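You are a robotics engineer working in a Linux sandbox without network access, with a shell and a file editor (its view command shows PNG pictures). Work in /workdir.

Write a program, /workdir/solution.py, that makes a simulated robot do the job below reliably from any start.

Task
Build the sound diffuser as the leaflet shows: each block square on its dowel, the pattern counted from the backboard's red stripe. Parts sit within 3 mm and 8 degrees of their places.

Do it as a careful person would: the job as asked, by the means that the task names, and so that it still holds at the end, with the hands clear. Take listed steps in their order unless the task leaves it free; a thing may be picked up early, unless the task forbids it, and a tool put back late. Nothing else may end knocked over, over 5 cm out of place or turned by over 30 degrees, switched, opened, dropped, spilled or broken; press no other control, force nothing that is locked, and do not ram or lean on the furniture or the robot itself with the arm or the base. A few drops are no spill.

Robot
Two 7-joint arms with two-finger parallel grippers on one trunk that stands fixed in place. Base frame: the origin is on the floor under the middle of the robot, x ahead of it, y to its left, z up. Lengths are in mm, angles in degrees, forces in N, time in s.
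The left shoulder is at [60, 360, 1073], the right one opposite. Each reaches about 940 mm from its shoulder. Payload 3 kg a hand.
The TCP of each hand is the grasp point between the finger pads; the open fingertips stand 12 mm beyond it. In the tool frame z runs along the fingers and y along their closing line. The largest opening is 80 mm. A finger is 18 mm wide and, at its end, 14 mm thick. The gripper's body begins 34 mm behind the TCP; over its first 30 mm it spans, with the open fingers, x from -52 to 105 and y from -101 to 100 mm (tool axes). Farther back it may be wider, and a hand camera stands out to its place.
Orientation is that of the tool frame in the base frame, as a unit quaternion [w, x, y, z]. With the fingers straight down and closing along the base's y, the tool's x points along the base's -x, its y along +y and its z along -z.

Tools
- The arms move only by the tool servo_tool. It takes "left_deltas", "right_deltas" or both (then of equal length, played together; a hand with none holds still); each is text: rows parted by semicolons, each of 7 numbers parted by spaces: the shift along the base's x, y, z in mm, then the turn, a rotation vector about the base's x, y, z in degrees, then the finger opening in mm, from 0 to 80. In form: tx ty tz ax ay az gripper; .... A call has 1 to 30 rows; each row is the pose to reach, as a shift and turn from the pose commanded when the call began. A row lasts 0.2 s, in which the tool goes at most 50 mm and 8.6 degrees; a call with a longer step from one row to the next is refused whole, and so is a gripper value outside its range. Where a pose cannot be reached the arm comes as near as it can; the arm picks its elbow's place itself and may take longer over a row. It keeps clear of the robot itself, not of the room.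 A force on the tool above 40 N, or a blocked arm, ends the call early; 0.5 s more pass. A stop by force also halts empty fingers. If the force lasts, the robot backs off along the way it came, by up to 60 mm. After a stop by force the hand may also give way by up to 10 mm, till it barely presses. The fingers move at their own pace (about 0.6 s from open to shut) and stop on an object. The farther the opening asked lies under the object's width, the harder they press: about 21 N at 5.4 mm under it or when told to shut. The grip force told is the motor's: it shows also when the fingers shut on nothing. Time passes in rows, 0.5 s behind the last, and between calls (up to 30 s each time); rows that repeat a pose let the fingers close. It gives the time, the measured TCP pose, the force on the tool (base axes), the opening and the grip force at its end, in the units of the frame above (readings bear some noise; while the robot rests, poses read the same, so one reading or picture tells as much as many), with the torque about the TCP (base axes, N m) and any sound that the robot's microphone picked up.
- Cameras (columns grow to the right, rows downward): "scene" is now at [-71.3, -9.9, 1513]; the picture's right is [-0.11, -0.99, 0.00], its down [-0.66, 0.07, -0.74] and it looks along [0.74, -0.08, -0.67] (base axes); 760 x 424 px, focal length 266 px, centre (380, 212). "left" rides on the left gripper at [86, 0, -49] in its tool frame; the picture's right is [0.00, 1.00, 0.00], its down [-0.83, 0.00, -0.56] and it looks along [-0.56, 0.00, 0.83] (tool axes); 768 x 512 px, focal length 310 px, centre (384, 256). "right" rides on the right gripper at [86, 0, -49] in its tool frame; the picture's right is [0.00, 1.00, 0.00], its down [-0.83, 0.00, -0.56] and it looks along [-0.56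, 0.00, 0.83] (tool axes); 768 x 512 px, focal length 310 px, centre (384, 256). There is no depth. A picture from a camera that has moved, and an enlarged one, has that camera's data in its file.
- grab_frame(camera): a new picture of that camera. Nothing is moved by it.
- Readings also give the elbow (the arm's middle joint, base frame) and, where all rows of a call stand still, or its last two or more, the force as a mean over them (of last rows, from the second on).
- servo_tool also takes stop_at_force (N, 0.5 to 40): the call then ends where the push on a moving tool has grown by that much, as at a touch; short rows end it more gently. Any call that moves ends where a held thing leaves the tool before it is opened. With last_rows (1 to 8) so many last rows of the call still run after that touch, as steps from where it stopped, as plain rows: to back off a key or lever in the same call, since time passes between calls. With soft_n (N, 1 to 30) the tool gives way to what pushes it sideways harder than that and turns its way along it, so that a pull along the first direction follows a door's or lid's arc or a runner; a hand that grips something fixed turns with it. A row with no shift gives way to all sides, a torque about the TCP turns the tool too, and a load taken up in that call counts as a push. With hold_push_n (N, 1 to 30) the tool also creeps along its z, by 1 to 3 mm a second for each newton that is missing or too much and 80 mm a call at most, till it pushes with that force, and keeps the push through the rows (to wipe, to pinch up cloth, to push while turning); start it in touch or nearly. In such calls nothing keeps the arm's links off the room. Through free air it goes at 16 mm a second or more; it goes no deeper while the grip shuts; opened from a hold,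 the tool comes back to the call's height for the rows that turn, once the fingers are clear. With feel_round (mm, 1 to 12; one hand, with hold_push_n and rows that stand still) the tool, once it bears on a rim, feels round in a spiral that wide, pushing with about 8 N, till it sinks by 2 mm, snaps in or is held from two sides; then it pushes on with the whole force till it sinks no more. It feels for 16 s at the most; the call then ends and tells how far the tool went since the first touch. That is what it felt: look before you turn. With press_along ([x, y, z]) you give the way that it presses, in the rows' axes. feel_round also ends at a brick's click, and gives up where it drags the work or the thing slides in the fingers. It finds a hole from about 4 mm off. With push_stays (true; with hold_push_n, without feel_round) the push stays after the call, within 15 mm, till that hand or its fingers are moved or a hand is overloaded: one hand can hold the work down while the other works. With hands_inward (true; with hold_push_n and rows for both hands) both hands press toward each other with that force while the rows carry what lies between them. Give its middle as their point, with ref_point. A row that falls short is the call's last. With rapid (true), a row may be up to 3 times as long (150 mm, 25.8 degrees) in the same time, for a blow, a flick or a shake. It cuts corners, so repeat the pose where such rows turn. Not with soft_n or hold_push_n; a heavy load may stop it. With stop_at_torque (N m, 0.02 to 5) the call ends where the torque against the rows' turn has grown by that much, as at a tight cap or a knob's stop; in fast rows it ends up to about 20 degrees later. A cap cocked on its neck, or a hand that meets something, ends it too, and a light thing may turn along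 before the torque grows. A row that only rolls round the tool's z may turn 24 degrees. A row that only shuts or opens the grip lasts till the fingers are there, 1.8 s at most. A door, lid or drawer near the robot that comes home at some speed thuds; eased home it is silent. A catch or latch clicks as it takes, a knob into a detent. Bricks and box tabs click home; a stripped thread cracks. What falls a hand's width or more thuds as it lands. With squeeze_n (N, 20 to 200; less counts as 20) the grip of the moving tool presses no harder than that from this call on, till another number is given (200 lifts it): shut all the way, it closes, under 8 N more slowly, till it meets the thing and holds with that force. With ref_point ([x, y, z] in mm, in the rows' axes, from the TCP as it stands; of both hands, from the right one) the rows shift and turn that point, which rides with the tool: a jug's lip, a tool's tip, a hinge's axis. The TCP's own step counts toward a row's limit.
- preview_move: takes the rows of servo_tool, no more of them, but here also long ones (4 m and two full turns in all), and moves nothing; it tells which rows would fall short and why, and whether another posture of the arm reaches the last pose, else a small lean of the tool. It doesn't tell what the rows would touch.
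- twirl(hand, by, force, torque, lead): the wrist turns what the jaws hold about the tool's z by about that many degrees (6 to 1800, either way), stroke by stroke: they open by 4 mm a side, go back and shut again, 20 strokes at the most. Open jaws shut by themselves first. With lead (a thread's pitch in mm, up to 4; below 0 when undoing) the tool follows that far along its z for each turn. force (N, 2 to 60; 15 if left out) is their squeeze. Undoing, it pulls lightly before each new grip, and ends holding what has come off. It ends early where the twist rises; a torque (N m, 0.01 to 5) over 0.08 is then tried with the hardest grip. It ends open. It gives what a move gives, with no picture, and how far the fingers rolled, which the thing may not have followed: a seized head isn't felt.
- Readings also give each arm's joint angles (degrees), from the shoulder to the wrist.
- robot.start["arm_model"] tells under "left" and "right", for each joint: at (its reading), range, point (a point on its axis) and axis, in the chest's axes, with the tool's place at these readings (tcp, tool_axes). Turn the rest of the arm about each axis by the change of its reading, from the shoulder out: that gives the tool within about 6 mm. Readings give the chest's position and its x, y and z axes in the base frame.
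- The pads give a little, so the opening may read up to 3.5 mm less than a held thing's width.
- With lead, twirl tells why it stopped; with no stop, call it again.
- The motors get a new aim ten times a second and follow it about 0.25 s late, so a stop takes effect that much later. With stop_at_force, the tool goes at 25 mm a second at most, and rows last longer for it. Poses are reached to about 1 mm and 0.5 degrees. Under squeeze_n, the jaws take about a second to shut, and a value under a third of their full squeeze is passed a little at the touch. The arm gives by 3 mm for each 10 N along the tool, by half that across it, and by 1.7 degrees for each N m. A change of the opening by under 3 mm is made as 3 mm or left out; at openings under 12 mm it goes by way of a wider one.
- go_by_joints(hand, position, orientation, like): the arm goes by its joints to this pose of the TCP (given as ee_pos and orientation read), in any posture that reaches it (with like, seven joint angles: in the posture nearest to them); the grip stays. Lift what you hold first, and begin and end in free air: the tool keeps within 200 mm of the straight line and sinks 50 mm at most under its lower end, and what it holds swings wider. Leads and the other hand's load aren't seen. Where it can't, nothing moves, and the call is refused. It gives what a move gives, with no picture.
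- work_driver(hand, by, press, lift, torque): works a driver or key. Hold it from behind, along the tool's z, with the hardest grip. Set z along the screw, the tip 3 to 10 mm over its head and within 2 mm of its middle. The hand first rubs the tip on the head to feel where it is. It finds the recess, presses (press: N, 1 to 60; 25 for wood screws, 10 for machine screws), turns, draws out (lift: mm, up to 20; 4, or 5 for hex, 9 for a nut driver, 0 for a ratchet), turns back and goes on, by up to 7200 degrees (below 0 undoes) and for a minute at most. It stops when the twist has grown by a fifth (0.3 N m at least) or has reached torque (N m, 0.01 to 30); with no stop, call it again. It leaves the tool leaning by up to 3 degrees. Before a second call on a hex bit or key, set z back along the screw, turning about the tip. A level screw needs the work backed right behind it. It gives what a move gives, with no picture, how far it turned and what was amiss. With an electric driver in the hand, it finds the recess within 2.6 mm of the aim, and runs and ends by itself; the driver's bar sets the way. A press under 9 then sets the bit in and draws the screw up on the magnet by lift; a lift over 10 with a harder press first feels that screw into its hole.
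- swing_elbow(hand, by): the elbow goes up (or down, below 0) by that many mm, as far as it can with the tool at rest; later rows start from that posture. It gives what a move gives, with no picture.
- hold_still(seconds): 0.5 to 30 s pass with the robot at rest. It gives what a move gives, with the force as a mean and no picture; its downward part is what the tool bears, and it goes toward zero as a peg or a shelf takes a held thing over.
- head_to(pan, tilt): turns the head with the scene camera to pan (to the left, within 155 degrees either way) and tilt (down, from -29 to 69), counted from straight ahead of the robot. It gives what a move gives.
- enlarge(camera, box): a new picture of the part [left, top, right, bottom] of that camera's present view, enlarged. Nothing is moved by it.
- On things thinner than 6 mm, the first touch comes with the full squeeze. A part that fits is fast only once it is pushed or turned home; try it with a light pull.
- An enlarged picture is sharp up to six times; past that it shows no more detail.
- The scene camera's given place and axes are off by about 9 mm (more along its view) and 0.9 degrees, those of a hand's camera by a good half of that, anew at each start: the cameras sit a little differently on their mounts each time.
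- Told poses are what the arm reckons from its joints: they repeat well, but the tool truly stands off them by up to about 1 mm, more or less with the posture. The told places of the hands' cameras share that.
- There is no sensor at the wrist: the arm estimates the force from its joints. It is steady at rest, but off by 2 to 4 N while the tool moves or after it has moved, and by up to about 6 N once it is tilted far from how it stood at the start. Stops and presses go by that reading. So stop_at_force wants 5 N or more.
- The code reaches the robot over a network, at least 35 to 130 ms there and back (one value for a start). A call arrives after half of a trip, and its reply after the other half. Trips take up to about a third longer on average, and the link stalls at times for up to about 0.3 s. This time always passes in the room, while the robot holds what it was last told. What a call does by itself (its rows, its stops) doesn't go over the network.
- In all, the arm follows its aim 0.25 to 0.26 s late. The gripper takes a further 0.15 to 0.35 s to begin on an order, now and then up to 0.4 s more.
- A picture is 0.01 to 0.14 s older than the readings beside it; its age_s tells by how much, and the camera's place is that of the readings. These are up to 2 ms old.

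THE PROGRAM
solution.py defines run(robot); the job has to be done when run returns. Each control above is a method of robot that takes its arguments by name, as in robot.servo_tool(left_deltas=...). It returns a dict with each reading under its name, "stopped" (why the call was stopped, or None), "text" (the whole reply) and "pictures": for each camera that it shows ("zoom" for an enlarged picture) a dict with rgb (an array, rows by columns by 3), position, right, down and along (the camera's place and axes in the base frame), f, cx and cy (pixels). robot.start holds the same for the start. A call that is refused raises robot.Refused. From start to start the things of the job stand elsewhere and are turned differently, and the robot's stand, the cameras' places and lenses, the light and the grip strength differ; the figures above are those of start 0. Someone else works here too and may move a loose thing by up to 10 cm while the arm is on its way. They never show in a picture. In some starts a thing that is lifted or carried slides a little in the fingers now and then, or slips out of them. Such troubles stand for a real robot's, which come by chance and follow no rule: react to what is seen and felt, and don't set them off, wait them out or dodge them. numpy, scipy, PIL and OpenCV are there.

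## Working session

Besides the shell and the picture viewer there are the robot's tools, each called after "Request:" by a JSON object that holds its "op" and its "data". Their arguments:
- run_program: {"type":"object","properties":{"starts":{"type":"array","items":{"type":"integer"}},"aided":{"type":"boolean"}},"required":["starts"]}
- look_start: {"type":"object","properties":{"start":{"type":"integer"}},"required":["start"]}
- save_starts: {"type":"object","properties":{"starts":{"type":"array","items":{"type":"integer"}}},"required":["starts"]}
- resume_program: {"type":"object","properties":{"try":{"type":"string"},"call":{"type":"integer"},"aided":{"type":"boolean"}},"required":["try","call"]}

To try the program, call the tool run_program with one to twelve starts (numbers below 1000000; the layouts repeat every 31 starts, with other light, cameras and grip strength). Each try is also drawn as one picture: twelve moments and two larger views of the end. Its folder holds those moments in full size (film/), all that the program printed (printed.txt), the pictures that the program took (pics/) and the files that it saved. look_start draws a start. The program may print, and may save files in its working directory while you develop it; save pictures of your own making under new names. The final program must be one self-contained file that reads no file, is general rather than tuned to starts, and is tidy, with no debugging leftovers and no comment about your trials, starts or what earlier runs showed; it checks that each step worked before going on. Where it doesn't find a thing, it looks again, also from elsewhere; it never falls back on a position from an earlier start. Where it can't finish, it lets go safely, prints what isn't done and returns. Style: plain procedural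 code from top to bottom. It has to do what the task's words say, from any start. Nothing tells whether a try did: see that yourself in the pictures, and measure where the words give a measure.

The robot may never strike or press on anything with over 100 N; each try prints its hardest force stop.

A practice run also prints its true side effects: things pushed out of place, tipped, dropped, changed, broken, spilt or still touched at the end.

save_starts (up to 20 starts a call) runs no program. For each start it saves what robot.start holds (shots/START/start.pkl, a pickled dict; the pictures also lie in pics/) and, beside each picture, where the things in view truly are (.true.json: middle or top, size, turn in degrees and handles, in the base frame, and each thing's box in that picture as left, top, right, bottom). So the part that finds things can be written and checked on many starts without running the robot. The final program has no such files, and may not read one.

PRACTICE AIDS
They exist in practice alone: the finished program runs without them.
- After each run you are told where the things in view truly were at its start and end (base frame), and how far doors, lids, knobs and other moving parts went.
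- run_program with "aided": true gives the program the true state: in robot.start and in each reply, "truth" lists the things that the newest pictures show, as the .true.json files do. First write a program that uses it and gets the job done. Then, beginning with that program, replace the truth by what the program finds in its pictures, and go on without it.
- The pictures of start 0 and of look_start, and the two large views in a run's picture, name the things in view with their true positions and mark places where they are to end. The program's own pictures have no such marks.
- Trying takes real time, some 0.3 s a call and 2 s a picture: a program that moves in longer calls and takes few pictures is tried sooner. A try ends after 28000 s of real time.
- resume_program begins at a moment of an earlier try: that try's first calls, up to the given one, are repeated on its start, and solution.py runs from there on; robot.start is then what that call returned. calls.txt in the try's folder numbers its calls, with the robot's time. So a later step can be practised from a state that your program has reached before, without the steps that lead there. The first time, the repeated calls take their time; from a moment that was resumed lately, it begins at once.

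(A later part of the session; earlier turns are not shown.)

View /workdir/pics/a.png

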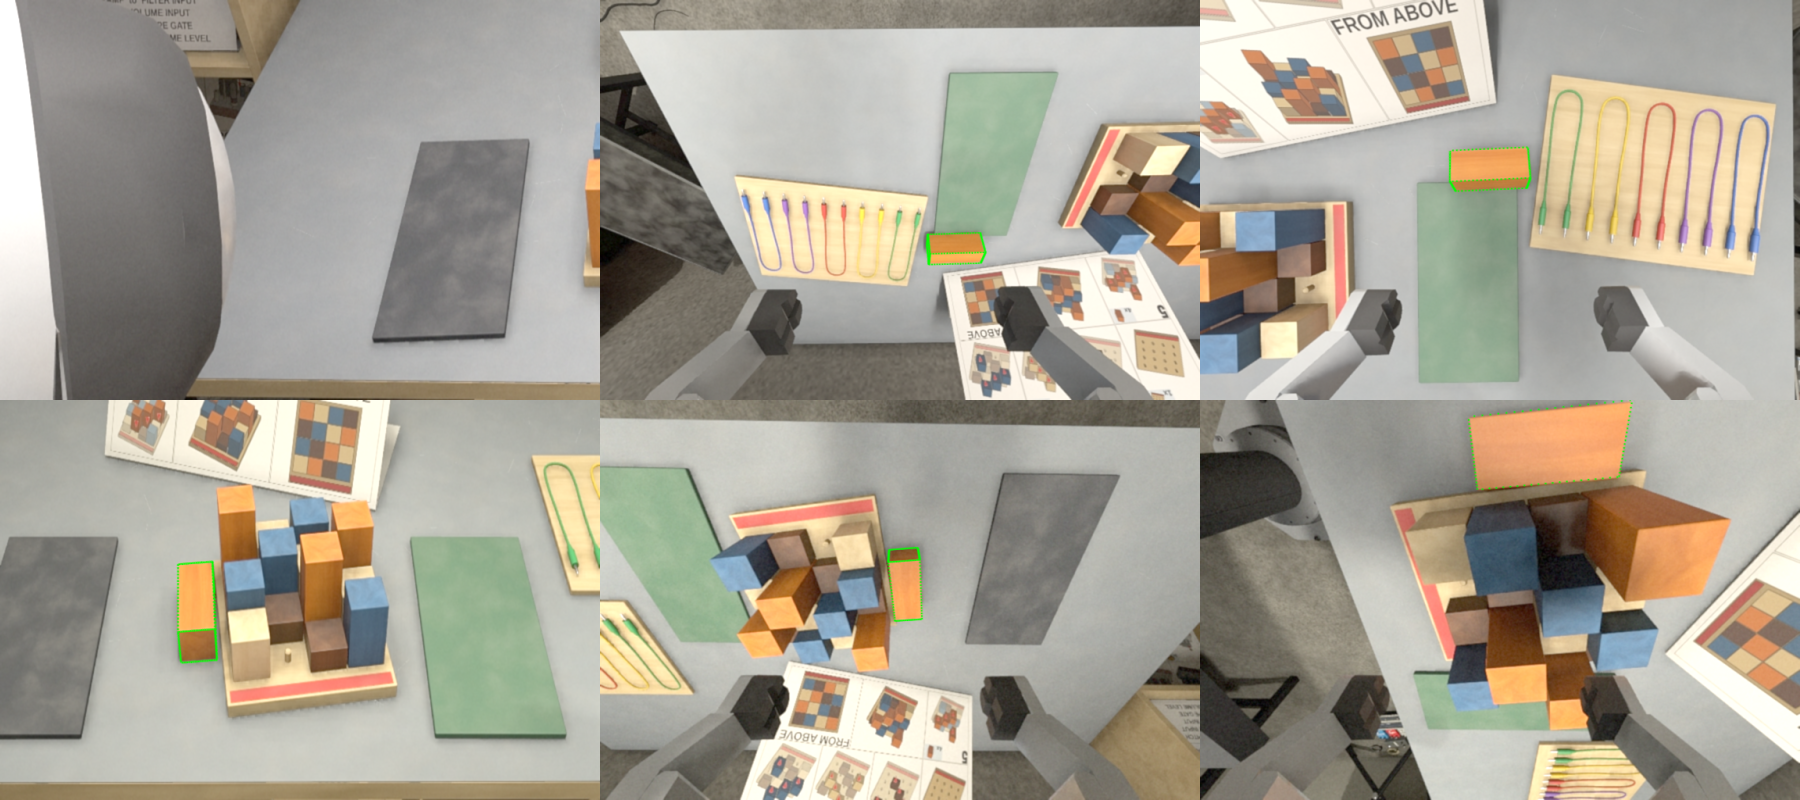

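```bash
cd /workdir && export OMP_NUM_THREADS=1 OPENBLAS_NUM_THREADS=1; awk '$1<=190 && /MOVE/ || $1>=183 && $1<=187 || $1>=517 && $1<=519' runs/017_start175/log.txt | cut -c1-150; echo; awk '$1<=396 && /MOVE med/ || $1>=392 && $1<=396 || $1>=426 && $1<=450 && /MOVE/' runs/017_start185/log.txt | cut -c1-170
```

```text
  30   55.5 MOVE medium right [ 916. -101.  782.] -> [ 660. -592.  786.] lean 37 37 skew 24 cost 84  4s grip [13.  0. 33.] z 1.0 1.0 sure 7.4
  64  140.4 MOVE tall right [ 806. -174.  795.] -> [ 660. -512.  799.] lean 0 0 skew 0 cost 30  4s grip [ 0.   0.  38.5] z 1.0 1.0 sure 14.7
  81  183.8 MOVE low right [ 593. -154.  757.] -> (3, 3) lean 15 15 skew 0 cost 7  4s grip [ 0. -0.  8.] z 1.0 1.0 sure 13.4
 100  213.5 MOVE low left [808. 138. 757.] -> (2, 0) lean 7 7 skew 0 cost 7  2s grip [-0. -0.  8.] z 1.0 1.0 sure 12.5
 124  265.0 MOVE tall left [765. 236. 804.] -> [740. 496. 799.] lean 0 0 skew 0 cost 30  21s grip [ 0.   0.  38.5] z 1.0 1.0 sure 7.0
 139  300.2 MOVE short left [704. 299. 779.] -> [644. 512. 774.] lean 7 7 skew 0 cost 31  4s grip [ 0.  -0.  13.5] z 1.0 1.0 sure 7.5
 154  329.5 MOVE low left [703. 220. 766.] -> (1, 1) lean 0 0 skew 0 cost 3  1s grip [-0. -0.  8.] z 1.0 1.0 sure 6.3
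 174  362.2 MOVE tall right [ 781. -340.  804.] -> [ 660. -592.  799.] lean 0 0 skew 0 cost 30  7s grip [ 0.   0.  38.5] z 1.0 1.0 sure 5.8
 183  386.1   gap 43.9 19.8
 184  389.8   travel right [ 0.5  1.2 82.9] dq [-26   3  29   0 -15   1  10]
 185  389.8   pic 58 held 0.93 shift [-0.3  0.1  0.1] turn [ 0.1 -0.4 -0.1] err [-0.5  0.1  1.7] dyaw 0.3 tilt 1
 186  394.1    stop: stopped in row 18 (right hand): the held thing left the tool; the commanded pose is now the measured
 186  394.1   lower [ 1.   0.3 13.7] [-0.4 -0.  -0.1] step None
 186  394.1 PRINT Trouble: the spot for the tall block was not free
 517 1047.7 MOVE medium right [ 661. -272.  762.] -> (0, 3) lean 45 44 skew 0 cost 21  1s grip [ 0. -7. 26.] z -0.0 1.0 sure 7.7
 518 1050.7   travel right [ 0.6 -0.9  0.1] dq [-5  0  8  0 -5  2  3]
 519 1050.7   pic 167 evidence 0.79 err [0.1 1.4 1.4] dyaw -8.1 tilt 90
 519 1050.7 PRINT Trouble: the medium block is not where it was

  48  103.6 MOVE medium right [ 781. -204.  791.] -> [ 692. -523.  785.] lean 0 0 skew 0 cost 31  9s grip [ 0. -0. 26.] z 1.0 1.0 sure 4.7
 275  508.7 MOVE medium right [ 692. -523.  781.] -> (3, 2) lean 22 22 skew 0 cost 10  1s grip [ 0. -0. 33.] z 1.0 1.0 sure 7.7
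 297  547.1 MOVE medium left [842. 155. 782.] -> (2, 1) lean 15 15 skew 0 cost 7  1s grip [-0. -0. 33.] z 1.0 1.0 sure 6.1
 320  588.2 MOVE medium right [906. -90. 782.] -> [ 660. -283.  785.] lean 30 29 skew 0 cost 61  4s grip [ 0. 13. 33.] z 1.0 1.0 sure 5.4
 338  625.2 MOVE medium right [ 660. -283.  790.] -> (1, 0) lean 7 7 skew 0 cost 1  1s grip [-0.  0. 26.] z 1.0 1.0 sure 7.6
 375  690.5 MOVE medium left [761. 432. 763.] -> [ 660. -283.  785.] lean 37 52 skew 0 cost 59  3s grip [ 0.  7. 26.] z -0.0 1.0 sure 0.5
 392  725.1 MOVE medium right [ 660. -283.  791.] -> (0, 3) lean 0 0 skew 0 cost 1  0s grip [ 0.  0. 26.] z 1.0 1.0 sure 0.5
 395  738.0   travel right [ 0.3 -0.2  0.1] dq [-4  0  4  0 -3  0  2]
 396  738.0   pic 95 evidence 0.86 err [ 0.2 -0.   0.9] dyaw 0.4 tilt 180
 396  738.0 PRINT Trouble: the medium block has its hole at the other end
 426  792.2 MOVE medium right [ 660. -282.  790.] -> [ 660. -219.  767.] lean 44 45 skew 0 cost 67  10s grip [  0.   0. -33.] z -1.0 0.0 sure 8.4
 442  832.0 MOVE medium right [ 660. -219.  772.] -> (0, 3) lean 45 44 skew 0 cost 17  1s grip [ 0.  0. 26.] z -0.0 1.0 sure 11.4
```

```bash
cd /workdir; wc -l src/*.py; cat build.sh; cat dev.py
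```

```text
   83 src/p1_geom.py
   71 src/p2_arm.py
   48 src/p3_move.py
  260 src/p4_see.py
  351 src/p5_find.py
   63 src/p6_leaflet.py
  300 src/p7_plan.py
  242 src/p8_work.py
  165 src/p9_run.py
   40 src/t_collect.py
   75 src/t_log.py
 1698 total
#!/bin/sh
# usage: build.sh [dev]
cd /workdir; cat src/p[0-9]*.py > solution.py; [ "$1" = dev ] && cat src/t_log.py >> solution.py; python -m py_compile solution.py && wc -l solution.py
import pickle,time,sys,glob,os
for p in sorted(glob.glob('/workdir/src/p[0-9]*.py')): exec(compile(open(p).read(),p,'exec'))
np.set_printoptions(precision=2,suppress=True,linewidth=170)
def init(st):
    state.clear()
    state.update(tool={}, joints={}, gap={}, squeeze={}, opening={h: 80.0 for h in SIDE}, chest=np.array(st["chest position"], float),
                 arms={h: {k: np.array(v, float) for k, v in m.items()} for h, m in st["arm_model"].items()},cast={},mount={c:np.eye(4) for c in ['scene',*SIDE]},tool_from_camera={})
    note(st)
    for h in SIDE:
        p=st['pictures'][h]; t=np.eye(4); t[:3]=np.column_stack([p['right'],p['down'],p['along'],p['position']]); state['tool_from_camera'][h]=inverse(t)@state['tool'][h]
PAL=np.array([[110,110,110],[30,50,110],[120,210,240],[220,110,30],[0,120,255],[60,0,255],[60,160,60],[0,0,0]],np.uint8)
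def draw(view,items,im=None):
    if im is None: im=np.clip(255*(view['sharp'][...,::-1]/255)**.7,0,255).astype(np.uint8).copy()
    for f,half,col in items:
        w,e,b,n,s,d=outline(view,f[None],half,40)
        for p in s[d>5][::2]:
            if abs(p).max()<3000: cv2.circle(im,(int(p[0]*8),int(p[1]*8)),4,col,-1,cv2.LINE_AA,3)
    return im
def sheet(ims,cols,name='/workdir/pics/a.png',size=(768,512)):
    ims=[cv2.resize(i,size,interpolation=cv2.INTER_AREA) if i.shape[1::-1]!=size else i for i in ims]
    while len(ims)%cols: ims.append(ims[0]*0)
    cv2.imwrite(name,np.vstack([np.hstack(ims[i:i+cols]) for i in range(0,len(ims),cols)]))
def compare(blocks,T,verbose=True):
    worst=0
    for t in T:
        if 'block' not in t['name']: continue
        c=[b for b in blocks if NAME[b['colour']]==t['name'].split()[0]]
        if not c: print('MISSING',t['name'],t['centre']); continue
        b=min(c,key=lambda b:np.linalg.norm(b['frame'][:3,3]-t['centre'])); d=b['frame'][:3,3]-t['centre']
        tilt=np.degrees(np.arccos(abs(b['frame'][2,2]))); dy=(heading_of(b['frame'][:3,0])-t['yaw']+45)%90-45 if t['tilt']<30 else 0
        bad=np.abs(d).max()>3 or abs(tilt-t['tilt'])>3 or abs(dy)>3
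        worst=max(worst,np.abs(d).max())
        if verbose or bad: print('BAD' if bad else '   ',t['name'][:5],t['centre'],d.round(1),'tilt',round(tilt,1),t['tilt'],'dyaw',round(dy,1))
    return worst
import json,copy
_S={}
def snaps(run):
    if run not in _S: _S[run]=pickle.load(open(f'/workdir/runs/{run}/snaps.pkl','rb'))
    return _S[run]
_G={}
def load(run,n,restore=True):
    """restore state at picture n and give the view + truth"""
    s=snaps(run)[n]
    if restore:
        if not _G: _G.update({c:make_grips(c) for c in STEPS})
        state.clear(); state.update(copy.deepcopy(s['state'])); state['grips']=_G
    else: state['gap']=dict(s['state']['gap'])
    fn=[x for x in sorted(glob.glob(f'/workdir/runs/{run}/pics/*.png'),key=lambda x:int(os.path.basename(x).split('_')[0])) if not os.path.basename(x).startswith('000_')][n-1:]
    pic=dict(s['pic'],rgb=cv2.imread(fn[0])[...,::-1])
    return make_view(s['cam'],pic),s['truth']
def bright(view,g=0.6):
    im=view['sharp'][...,::-1]/np.percentile(view['sharp'],97)
    return np.clip(255*np.clip(im,0,1)**g,0,255).astype(np.uint8).copy()
def dots(im,found,col=(0,255,0)):
    for p in found[3]: cv2.circle(im,(int(p[0]*8),int(p[1]*8)),12,col,-1,cv2.LINE_AA,3)
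    return im
def survey_state(run,i):
    """state after the i-th survey of a run"""
    S=snaps(run); n=sorted(-k for k in S if k<0)[i]
    if not _G: _G.update({c:make_grips(c) for c in STEPS})
    state.clear(); state.update(copy.deepcopy(S[-n]['state'])); state['grips']=_G; state['spots']=S[-n]['spots']
    return n
def survey_views(run,n):
    views=[load(run,k,False)[0] for k in range(n-13,n+1)]
    return views[:3]+views[4:]
```

```bash
cd /workdir; cat src/p1*.py src/p2*.py src/p3*.py
```

```text
"""Build the skyline diffuser: read the leaflet, then set each block on its dowel, lowest blocks first."""
import itertools
from functools import partial

import cv2
import numpy as np
from scipy.optimize import least_squares, linear_sum_assignment
from scipy.spatial.transform import Rotation

# Lengths are in mm and angles in degrees. A frame is a 4 x 4 pose matrix; most helpers also take stacks of them.
# A block's frame has its origin in the middle and its z from the hole to the top.
# The board's frame lies in the middle of its upper face, with y pointing away from the red stripe.
PLAIN, BROWN, TAN, BLUE, ORANGE, RED, GREEN, HIDDEN, ANY = range(9)
STEPS = (BROWN, TAN, BLUE, ORANGE)
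WARM = (BROWN, TAN, ORANGE)
NAME = {BROWN: "low", TAN: "short", BLUE: "medium", ORANGE: "tall"}
HEIGHT = {BROWN: 30.0, TAN: 55.0, BLUE: 80.0, ORANGE: 105.0}
WIDTH = 44.0
BOARD_THICK, DOWEL_HEIGHT, DOWEL_RADIUS, PITCH = 18.0, 14.0, 4.0, 46.0
DOWELS = {(row, col): np.array([(col - 1.5) * PITCH, (row - 1.5) * PITCH + 10.0, 0.0])
          for row in range(4) for col in range(4)}
SIDE = {"left": 1, "right": -1}
UP = np.array([0.0, 0.0, 1.0])

state = {}


class Trouble(Exception):
    """A step did not go as planned; the table has to be looked over again."""


# ---------------------------------------------------------------- frames

def frame(place=(0, 0, 0), turn=(0, 0, 0)):
    """Frames from places and rotation vectors."""
    place, turn = np.broadcast_arrays(np.asarray(place, float), np.asarray(turn, float))
    out = np.zeros(place.shape[:-1] + (4, 4))
    out[..., :3, :3] = Rotation.from_rotvec(np.radians(turn.reshape(-1, 3))).as_matrix().reshape(place.shape + (3,))
    out[..., :3, 3] = place
    out[..., 3, 3] = 1
    return out


def inverse(f):
    return np.linalg.inv(f)


def apply(f, points):
    return np.asarray(points, float) @ np.swapaxes(f[..., :3, :3], -1, -2) + f[..., None, :3, 3]


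def turn_between(a, b):
    """The rotation vector that turns frame a into frame b."""
    rel = b[..., :3, :3] @ np.swapaxes(a[..., :3, :3], -1, -2)
    return Rotation.from_matrix(rel.reshape(-1, 3, 3)).as_rotvec(degrees=True).reshape(rel.shape[:-1])


def nudged(f, change):
    """The frame shifted by change[:3] and turned about its own origin by change[3:], both in base axes."""
    change = np.asarray(change, float)
    out = frame(turn=change[..., 3:]) @ f
    out[..., :3, 3] = f[..., :3, 3] + change[..., :3]
    return out


def raised(f, by):
    out = np.array(f)
    out[..., 2, 3] += by
    return out


def turned(f, by):
    return nudged(f, (0, 0, 0, 0, 0, by))


def heading_of(vector):
    return np.degrees(np.arctan2(vector[..., 1], vector[..., 0]))


def tool_frame(place, heading, lean):
    """A tool that points down, its camera side toward heading and its fingers leaning that way by lean."""
    return frame(place, UP * heading) @ frame(turn=(0, -lean, 0)) @ frame(turn=(180, 0, 0))


# ---------------------------------------------------------------- the arms' kinematics

def arm_frames(hand, joints):
    """For rows of joint angles: the tool's frames, and a point on each joint's axis with its direction."""
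    model = state["arms"][hand]
    turn = np.tile(np.eye(3), (len(joints), 1, 1))
    shift = np.tile(state["chest"], (len(joints), 1))
    points, axes = np.zeros((2, len(joints), 7, 3))
    for i in range(7):
        points[:, i] = turn @ model["point"][i] + shift
        axes[:, i] = turn @ model["axis"][i]
        cross = np.cross(np.eye(3), model["axis"][i])
        angle = np.radians(joints[:, i] - model["at"][i])[:, None, None]
        turn = turn @ (np.eye(3) + np.sin(angle) * cross + (1 - np.cos(angle)) * (cross @ cross))
        shift = points[:, i] - turn @ model["point"][i]
    tools = np.tile(np.eye(4), (len(joints), 1, 1))
    tools[:, :3, :3] = turn @ model["tool_axes"].T
    tools[:, :3, 3] = turn @ model["tcp"] + shift
    return tools, points, axes


def shoulder_of(hand):
    return state["chest"] + state["arms"][hand]["point"][1]


def joint_limits(hand):
    """The joints' ranges with a margin, the elbow kept up and a little bent."""
    low, high = state["arms"][hand]["range"].T + [[7.0], [-7.0]]
    low[2], high[2], low[3] = -50.0, 50.0, 34.0
    return low, high


def converge(hand, tools, joints, rounds, pull=0.0, free_roll=False):
    """Damped least-squares steps toward the tool frames. Gives the joint angles and which of them arrived."""
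    low, high = joint_limits(hand)
    if free_roll:
        low[6], high[6] = -720.0, 720.0
    joints = np.clip(joints, low, high)
    for done in range(rounds + 1):
        now, points, axes = arm_frames(hand, joints)
        error = np.hstack([tools[:, :3, 3] - now[:, :3, 3], 200 * np.radians(turn_between(now, tools))])
        size = np.linalg.norm(error, axis=1)
        if done == rounds:
            break
        error *= np.minimum(1, 80 / np.maximum(size, 1e-9))[:, None]
        columns = np.concatenate([np.cross(axes, now[:, None, :3, 3] - points), 200 * axes], 2)
        wish = np.zeros_like(joints)
        wish[:, 2] = -pull * np.radians(joints[:, 2])
        for _ in range(2):
            rest = error - np.einsum("nji,nj->ni", columns, wish)
            normal = np.swapaxes(columns, 1, 2) @ columns + (9 + 8 * size)[:, None, None] * np.eye(6)
            step = np.degrees(wish + (columns @ np.linalg.solve(normal, rest[..., None]))[..., 0])
            pinned = ((joints <= low) & (step < 0)) | ((joints >= high) & (step > 0))
            columns = columns * ~pinned[..., None]
        joints = np.clip(joints + step, low, high)
    return joints, size < 0.7


def solve_arm(hand, tools):
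    """Elbow-up joint angles for each tool frame, and which frames are in reach."""
    model = state["arms"][hand]
    joints = np.tile([0.0, 35.0, 0.0, 85.0, 0.0, 55.0, 0.0], (len(tools), 1))
    joints[:, 0] = heading_of(tools[:, :3, 3] - state["chest"] - model["point"][0]) * model["axis"][0, 2]
    now, _, axes = arm_frames(hand, joints)
    roll = heading_of(tools[:, :3, 1]) - heading_of(now[:, :3, 1])
    joints[:, 6] = roll * np.sign(axes[:, 6, 2])
    joints, _ = converge(hand, tools, joints, 14, pull=0.3, free_roll=True)
    middle = model["range"][6].mean()
    joints[:, 6] = (joints[:, 6] - middle + 180) % 360 - 180 + middle
    return converge(hand, tools, joints, 10)

# ---------------------------------------------------------------- moving

def note(reply):
    """Keep the newest readings."""
    for hand in SIDE:
        if hand + "_ee_pos" in reply:
            w, x, y, z = reply[hand + "_orientation"]
            state["tool"][hand] = frame(reply[hand + "_ee_pos"], Rotation.from_quat([x, y, z, w]).as_rotvec(degrees=True))
            state["joints"][hand] = np.array(reply[hand + "_joint angles"], float)
            state["gap"][hand] = reply[hand + "_finger_gap"]
            state["squeeze"][hand] = reply[hand + "_finger_force"]
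    return reply


def send_rows(robot, hand, frames, **options):
    """One servo call through the frames. Gives the reason for a stop, or None."""
    aim = state["aim"][hand]
    rows = ["%.2f %.2f %.2f %.3f %.3f %.3f %.1f" % (*(f[:3, 3] - aim[:3, 3]), *turn_between(aim, f), state["opening"][hand])
            for f in frames]
    reply = note(robot.servo_tool(**{hand + "_deltas": "; ".join(rows)}, **options))
    tool = state["tool"][hand]
    miss = np.concatenate([tool[:3, 3] - frames[-1][:3, 3], turn_between(frames[-1], tool)])
    lost_track = reply["stopped"] or np.abs(miss).max() > (6 if options else 1.5)
    state["aim"][hand] = tool if lost_track else nudged(frames[-1], 0.3 * miss)
    return reply["stopped"]


def glide(robot, hand, waypoints, step=40.0, rest=0, **options):
    """Move the tool straight from waypoint to waypoint. Gives the reason for a stop, or None."""
    frames, last = [], state["aim"][hand]
    for goal in waypoints:
        change = np.concatenate([goal[:3, 3] - last[:3, 3], turn_between(last, goal)])
        count = int(max(np.linalg.norm(change[:3]) / step, np.linalg.norm(change[3:]) / 8.0)) + 1
        frames += [nudged(last, change * (i + 1) / count) for i in range(count)]
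        last = goal
    frames += [last] * rest
    for first in range(0, len(frames), 21):
        stopped = send_rows(robot, hand, frames[first:first + 21], **options)
        if stopped:
            return stopped
    return None


def set_opening(robot, hand, opening):
    state["opening"][hand] = opening
    return glide(robot, hand, [state["aim"][hand]], rest=2)
```

```bash
cd /workdir; cat src/p7*.py
```

```text
# ---------------------------------------------------------------- keeping clear of things
# The hand comes and goes from above, so a map of the heights on the table tells what it would touch.

MAP_CORNER, MAP_SIZE = np.array([250.0, -950.0, 0.0]), (1900, 1100)
RELEASE_OPENING = 50.0


def skin(boxes, spacing):
    """Points on the surfaces of boxes."""
    points = []
    for f, half in boxes:
        grid = np.array(list(itertools.product(*[np.linspace(-1, 1, int(2 * h / spacing) + 2) for h in half])))
        points.append(apply(f, grid[np.abs(grid).max(1) == 1] * half))
    return np.vstack(points)


# The gripper's body, its side box, the camera, the camera's strut and the flange with its lug, in the tool's frame.
HAND = np.vstack([skin([box((-24, -101, -110), (24, 101, -34)), box((-52, -16, -82), (-28, 16, -46)),
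                        box((72, -13, -82), (105, 13, -50)), box((28, -10, -104), (76, 10, -82))], 15),
                  skin([box((-40, -40, -260), (40, 40, -108)), box((-36, -90, -150), (36, -40, -110))], 28)])
BOWL = np.array([p / np.linalg.norm(p) for p in LATTICE if p.any() and p[2] <= 0])


def forearm(hand, joints):
    """Points on the underside of the wrist and of the forearm, whose housing bulges toward the robot's middle."""
    _, points, axes = arm_frames(hand, joints)
    wrist, along, inward = points[:, 5], SIDE[hand] * axes[:, 4], -SIDE[hand] * axes[:, 5]
    middles = [wrist + back * along + side * inward for back, bulge in ((0, 80), (70, 68), (140, 50), (210, 24))
               for side in (-8, bulge / 2, bulge)]
    middles.append((wrist + points[:, 6]) / 2)
    return (np.stack(middles, 1)[:, :, None] + 55 * BOWL).reshape(len(joints), -1, 3)


def fixed_boxes():
    """What stays where it is: the board with its dowels and blocks, and the leaflet in level strips."""
    if state["board"] is None:
        return []
    boxes = [(state["board"] @ BOARD_SHAPE[0][0], BOARD_SHAPE[0][1])]
    boxes += [(state["board"] @ frame(foot), np.array([DOWEL_RADIUS - 1, DOWEL_RADIUS - 1, DOWEL_HEIGHT])) for foot in DOWELS.values()]
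    if state["leaflet"] is not None:
        boxes += [(state["leaflet"] @ frame((0, up, -8)), np.array([SHEET[1][0] + 4, 6, 12])) for up in range(0, 310, 10)]
    return boxes + [block_box(block) for block in placed_blocks()]


def height_map(boxes, margin, floor):
    """How high the boxes reach over each square millimetre, each grown sideways by the margin."""
    heights = np.full(MAP_SIZE, floor, np.float32)
    corners = [apply(f, CORNERS * half) for f, half in boxes]
    rim = apply(frame(turn=UP * np.arange(0, 360, 30)[:, None]), [(margin, 0, 0)])[:, 0]
    for points in sorted(corners, key=lambda points: points[:, 2].max()):
        outline_points = ((points - MAP_CORNER)[:, None] + rim).reshape(-1, 3)[:, :2]
        cv2.fillConvexPoly(heights, cv2.convexHull(outline_points.round().astype(np.int32)), max(float(points[:, 2].max()), floor))
    return heights


def headroom(heights, points):
    """For each set of points, how far its worst one lies above the map."""
    return (points[..., 2] - look_up(heights, points - MAP_CORNER)).min(-1)


def hand_maps(boxes, margin=1.0):
    """The maps for the fingers and for the rest of the hand. Their floors lie above the mats and other flat things."""
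    return height_map(boxes, margin, state["table"] + 4), height_map(boxes, margin + 6, state["table"] + 13)


def hand_room(maps, tools, opening, arm=None):
    """How far the hand at each of the frames stays above everything."""
    room = np.minimum(headroom(maps[0], apply(tools, skin(finger_boxes(opening), 8))), headroom(maps[1], apply(tools, HAND)) - 2)
    return room if arm is None else np.minimum(room, headroom(maps[1], arm) - 5)


# ---------------------------------------------------------------- choosing grips and moves
# A grip is the tool's frame within the block's. It works alike from each of the block's four sides.

SIDES = frame(turn=UP * np.arange(0, 360, 90)[:, None])
EXTRA_MOVE, IN_THE_WAY = 30.0, 45.0
FULL_STRETCH = 713.0


def make_grips(colour):
    """The grips for a block, what each costs, and which are plain ones."""
    top, grips, costs, plain = HEIGHT[colour] / 2, [], [], []
    for lean, out in itertools.product(np.arange(-180, 180, 7.5), (0, 7, 13)):
        levels = [(top - 7, 2), (top - 14, 0)] if abs(lean) < 120 else [(7 - top, 2)]
        for level, cost in levels + [(0, 0)] * bool(55 < abs(lean) < 125):
            grip = tool_frame((-out * np.sign(lean), 0, level), 0, lean)
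            touches = (np.abs(apply(grip, HAND)) < half_size(colour) + 4).all(1).any()
            if not touches and (out == 0 or 20 < abs(lean) < 160):
                grips.append(grip), costs.append(cost + out / 2), plain.append(out == 0 and lean % 15 == 0)
    return np.array(grips), np.array(costs), np.array(plain)


def reach_costs(hand, tools):
    """What it costs to hold the tool at these frames and to lift it from there (inf if out of reach), and the joint angles."""
    shoulder = shoulder_of(hand)
    costs, joints = np.full(len(tools), np.inf), np.zeros((len(tools), 7))
    near = np.linalg.norm(tools[:, :3, 3] - 207 * tools[:, :3, 2] - shoulder, axis=1) < FULL_STRETCH + 88
    if near.any():
        joints[near], reached = solve_arm(hand, tools[near])
        wrist = arm_frames(hand, joints[near])[1][:, 5] - shoulder
        stretch = np.maximum(np.linalg.norm(wrist, axis=1), np.linalg.norm(wrist + 100 * UP, axis=1))
        lean = np.degrees(np.arccos(-tools[near, 2, 2].clip(-1, 1)))
        cost = np.maximum(stretch - 685, 0) ** 2 / 50 + (lean / 16) ** 2 + np.maximum(lean - 45, 0) ** 2 / 12
        costs[near] = np.where(reached & (stretch < FULL_STRETCH), cost + np.abs(joints[near, 6] + 45) / 120, np.inf)
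    return costs, joints


def tool_costs(hand, tools, opening, fixed, loose):
    """What it costs to work with the tool at each of the frames: inf where it cannot, more where loose blocks are in the way."""
    costs = np.full(len(tools), np.inf)
    able = np.flatnonzero((tools[:, 2, 2] < -0.38) & (np.abs(tools[:, 2, 1]) < 0.73))
    able = able[hand_room(fixed, tools[able], opening) > 1] if len(able) else able
    costs[able], joints = reach_costs(hand, tools[able])
    able, joints = able[np.isfinite(costs[able])], joints[np.isfinite(costs[able])]
    if len(able):
        arm = forearm(hand, joints)
        room, spare = (hand_room(maps, tools[able], opening, arm) for maps in (fixed, loose))
        costs[able] += np.where(room > 1, np.maximum(10 - np.minimum(room, spare.clip(0)), 0) / 3, np.inf)
        costs[able] += (spare < 1) * (IN_THE_WAY + np.minimum(-spare, 60) / 6) + 10 * np.abs(tools[able, 2, 1])
    return costs


def grip_costs(poses, grips, wanted, opening, maps, skew=0):
    """For blocks at the poses: the cost of each wanted grip with each hand (pose, hand, grip), and its tool frame,
    turned about the upright by skew."""
    tools = turned(poses[:, None, None] @ SIDES @ grips[:, None], skew)
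    costs = np.full((len(SIDE), *tools.shape[:3]), np.inf)
    for i, hand in enumerate(SIDE):
        costs[i][:, wanted] = tool_costs(hand, tools[:, wanted].reshape(-1, 4, 4), opening, *maps).reshape(len(poses), -1, 4)
    costs = costs.swapaxes(0, 1)
    return costs.min(-1), np.take_along_axis(tools[:, None], costs.argmin(-1)[..., None, None, None], 3)[:, :, :, 0]


def surroundings(block=None):
    """The maps of what is fixed and of the loose blocks besides this one."""
    return hand_maps(fixed_boxes()), hand_maps([block_box(other) for other in loose_blocks(block)], 2.5)


def everything(block=None):
    """The same with all that is besides this block taken as fixed."""
    return 2 * (tuple(map(np.maximum, *surroundings(block))),)


def free_spots(block, radius, keep_out=()):
    """Flat places with so much room round them, the better ones first and well apart."""
    spots, room, inland = state["spots"]
    taken = height_map(fixed_boxes() + [block_box(other) for other in loose_blocks(block)] + list(keep_out), radius + 14, 0.0)
    free = (room >= radius - 8) & (look_up(taken, spots - MAP_CORNER) == 0)
    spots, near_edge = spots[free], np.maximum(115 - inland[free], 0) / 50
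    crowd = sum(np.exp(-np.linalg.norm(spots - other["frame"][:3, 3], axis=1) / 70) for other in loose_blocks(block))
    from_middle = np.abs(spots[:, 1] - state["board"][1, 3])
    detour = np.abs(spots[:, 0] - 640) / 150 + np.abs(from_middle - (450 if len(keep_out) else 0)) / 500
    order = np.argsort(crowd + near_edge + detour)
    chosen = []
    for spot in spots[order]:
        if all(np.linalg.norm(spot - other) > 70 for other in chosen):
            chosen.append(spot)
    return chosen


def resting_poses(spot, colour, lying):
    """A block at the spot, standing in several turns and, if asked for, lying in several."""
    poses = frame(spot + UP * HEIGHT[colour] / 2, UP * np.arange(0, 90, 15)[:, None])
    on_side = frame(spot + UP * WIDTH / 2, UP * np.arange(0, 360, 30)[:, None]) @ frame(turn=(90, 0, 0))
    return np.concatenate([poses, on_side]) if lying else poses


def pick_costs(block, grips, maps, skews):
    """The cost of taking the block with each hand and grip, the tool's frames, and by how much they are askew."""
    every = np.ones(len(grips), bool)
    parts = [grip_costs(block["frame"][None], grips, every, pick_opening(skew), maps, skew) for skew in skews]
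    costs = np.array([part[0][0] + (15 + abs(skew) / 2) * bool(skew) for part, skew in zip(parts, skews)])
    best = costs.argmin(0)
    tools = np.take_along_axis(np.array([part[1][0] for part in parts]), best[None, ..., None, None], 0)[0]
    return costs.min(0), tools, np.array(skews)[best]


def pick_opening(skew):
    return 58.0 + 0.6 * abs(skew)


def as_move(block, total, picks, puts, dowel=None):
    """The cheapest of the totals (goal, hand, grip) as a move."""
    goal, hand, grip = np.unravel_index(total.argmin(), total.shape)
    take, skew, put = picks[1][hand, grip], picks[2][hand, grip], puts[goal, hand, grip]
    hold = inverse(block["frame"]) @ turned(take, -skew)
    return {"cost": total.min(), "block": block, "hand": list(SIDE)[hand], "take": take, "skew": skew, "grip": hold,
            "put": put, "goal": put @ inverse(hold), "dowel": dowel}


def staged_move(block, onward, maps, keep_out=()):
    """The first of the moves by which the block, set down and taken anew, gets into one of the grips that cost
    onward (hand, grip). With onward None, the move that just sets it down clear of keep_out."""
    colour = block["colour"]
    grips, own, plain = state["grips"][colour]
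    picks = pick_costs(block, grips, maps, (0, -12, 12, -24, 24))
    wanted = np.isfinite(picks[0]).any(0) | (False if onward is None else np.isfinite(onward).any(0))
    around, moves = everything(block), []
    for lying in (False, True) if np.isfinite(picks[0]).any() else ():
        for spot in free_spots(block, max(HEIGHT[colour] / 2, 31) if lying else 31, keep_out)[:10]:
            poses = resting_poses(spot, colour, lying)
            costs, tools = grip_costs(poses, grips, wanted | (plain & lying), pick_opening(0) + 2, around)
            costs = costs + own / 2
            value = 20.0 * (poses[:, 2, 2] < 0.5) if onward is None else (costs + onward).min((1, 2))
            for _ in range(2):
                again = (costs + value[:, None, None]).min(0) + EXTRA_MOVE
                value = np.minimum(value, (costs + again).min((1, 2)))
            moves.append(as_move(block, picks[0] + costs + value[:, None, None] + EXTRA_MOVE, picks, tools))
            if sum(np.isfinite(move["cost"]) for move in moves) >= 3:
                break
        if any(np.isfinite(move["cost"]) for move in moves):
            break
    return min(moves, key=lambda move: move["cost"], default={"cost": np.inf})


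def blockers(move):
    """The loose blocks in the way of a move, and the room that the hand needs for it as flat boxes."""
    tools = np.array([move["take"], move["put"]])
    arm = forearm(move["hand"], solve_arm(move["hand"], tools)[0])
    openings = (pick_opening(move["skew"]), RELEASE_OPENING)
    found = [block for block in loose_blocks(move["block"])
             if min(hand_room(hand_maps([block_box(block)], 2.5), tools[[i]], openings[i], arm[[i]])[0] for i in range(2)) < 1]
    points = np.hstack([apply(tools, HAND), arm]).reshape(-1, 3)
    points = np.unique((points[points[:, 2] < state["table"] + 150] / 20).round() * (20, 20, 0), axis=0)
    return found, [(frame(point + UP), np.full(3, 15.0)) for point in np.vstack([points, tools[:, :3, 3]])]


def clearing(move, depth=3):
    """The move itself if nothing is in its way, or else one that takes a block out of its way."""
    if not np.isfinite(move["cost"]):
        return None
    found, corridor = blockers(move)
    if not found:
        return move
    for maps in (everything, surroundings) if depth else ():
        asides = sorted((staged_move(block, None, maps(block), corridor) for block in found), key=lambda aside: aside["cost"])
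        aside = next(filter(None, (clearing(aside, depth - 1) for aside in asides)), None)
        if aside:
            return aside
    return None


def next_move(colour):
    """The next move toward filling the free dowels of this colour, the hardest one first, or None."""
    grips, own, _ = state["grips"][colour]
    free = [dowel for dowel in free_dowels() if state["pattern"][dowel] == colour]
    goals = np.array([state["board"] @ seat(dowel, colour) for dowel in free])
    every = np.ones(len(grips), bool)
    bare = grip_costs(goals, grips, every, RELEASE_OPENING, (hand_maps(fixed_boxes()), hand_maps([])))[0].min((1, 2))
    for i in np.argsort(-bare):
        moves, later = [], []
        for block in loose_blocks() if np.isfinite(bare[i]) else ():
            if block["colour"] == colour:
                maps = surroundings(block)
                puts, tools = grip_costs(goals[[i]], grips, every, RELEASE_OPENING, maps)
                picks = pick_costs(block, grips, maps, (0,))
                unsure = np.inf if block["sure"] < 1 and block["frame"][2, 2] < 0.7 else 0.0
                moves.append(as_move(block, picks[0] + puts + own + unsure, picks, tools, free[i]))
                later.append((picks[0].min(), block, puts[0] + own / 2, maps))
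        for ease, block, onward, maps in sorted(later, key=lambda option: option[0]):
            if min(move["cost"] for move in moves) > min(ease, 20) + onward.min() + EXTRA_MOVE:
                moves.append(staged_move(block, onward, maps))
        move = next(filter(None, map(clearing, sorted(moves, key=lambda move: move["cost"]))), None)
        if move:
            return move
    return None


def early_move():
    """A move that fetches a block which the growing pattern would shut in, or None."""
    for block in loose_blocks():
        if not block.get("judged"):
            later = [(state["board"] @ seat(dowel, colour), half_size(colour))
                     for dowel, colour in state["pattern"].items() if colour <= block["colour"]]
            maps = hand_maps(fixed_boxes() + later), hand_maps([])
            if pick_costs(block, state["grips"][block["colour"]][0], maps, (0,))[0].min() > 25:
                move = clearing(staged_move(block, None, surroundings(block), later))
                if move:
                    return move
            block["judged"] = True
    return None


def dragging_move(colour):
    """For lying blocks of this colour that no grip reaches: the easiest way to press the shut fingers on one end
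    and swing it toward the arm, or None."""
    moves = []
    for block, hand, end in itertools.product(loose_blocks(), SIDE, (1, -1)):
        f, half = block_box(block)
        if block["colour"] == colour and abs(f[2, 2]) < 0.3:
            along, away = end * f[:3, 2], f[:3, 3] - shoulder_of(hand)
            spot, turn = f[:3, 3] + (half[2] - 16) * along + (half[0] + 5) * UP, 30 * np.sign(np.cross(away, along)[2])
            starts = np.array([tool_frame(spot, heading_of(away) - turn / 2, lean) @ frame((9, 0, -12)) for lean in range(0, 55, 9)])
            pivot = frame(spot - 90 * along)
            ends = turned(pivot, turn) @ inverse(pivot) @ starts
            costs = tool_costs(hand, starts, 0.0, *everything()) + tool_costs(hand, ends, 0.0, *everything())
            best = costs.argmin()
            moves.append({"cost": costs[best], "block": block, "hand": hand, "start": starts[best], "end": ends[best]})
    return min((move for move in moves if np.isfinite(move["cost"])), key=lambda move: move["cost"], default=None)
```

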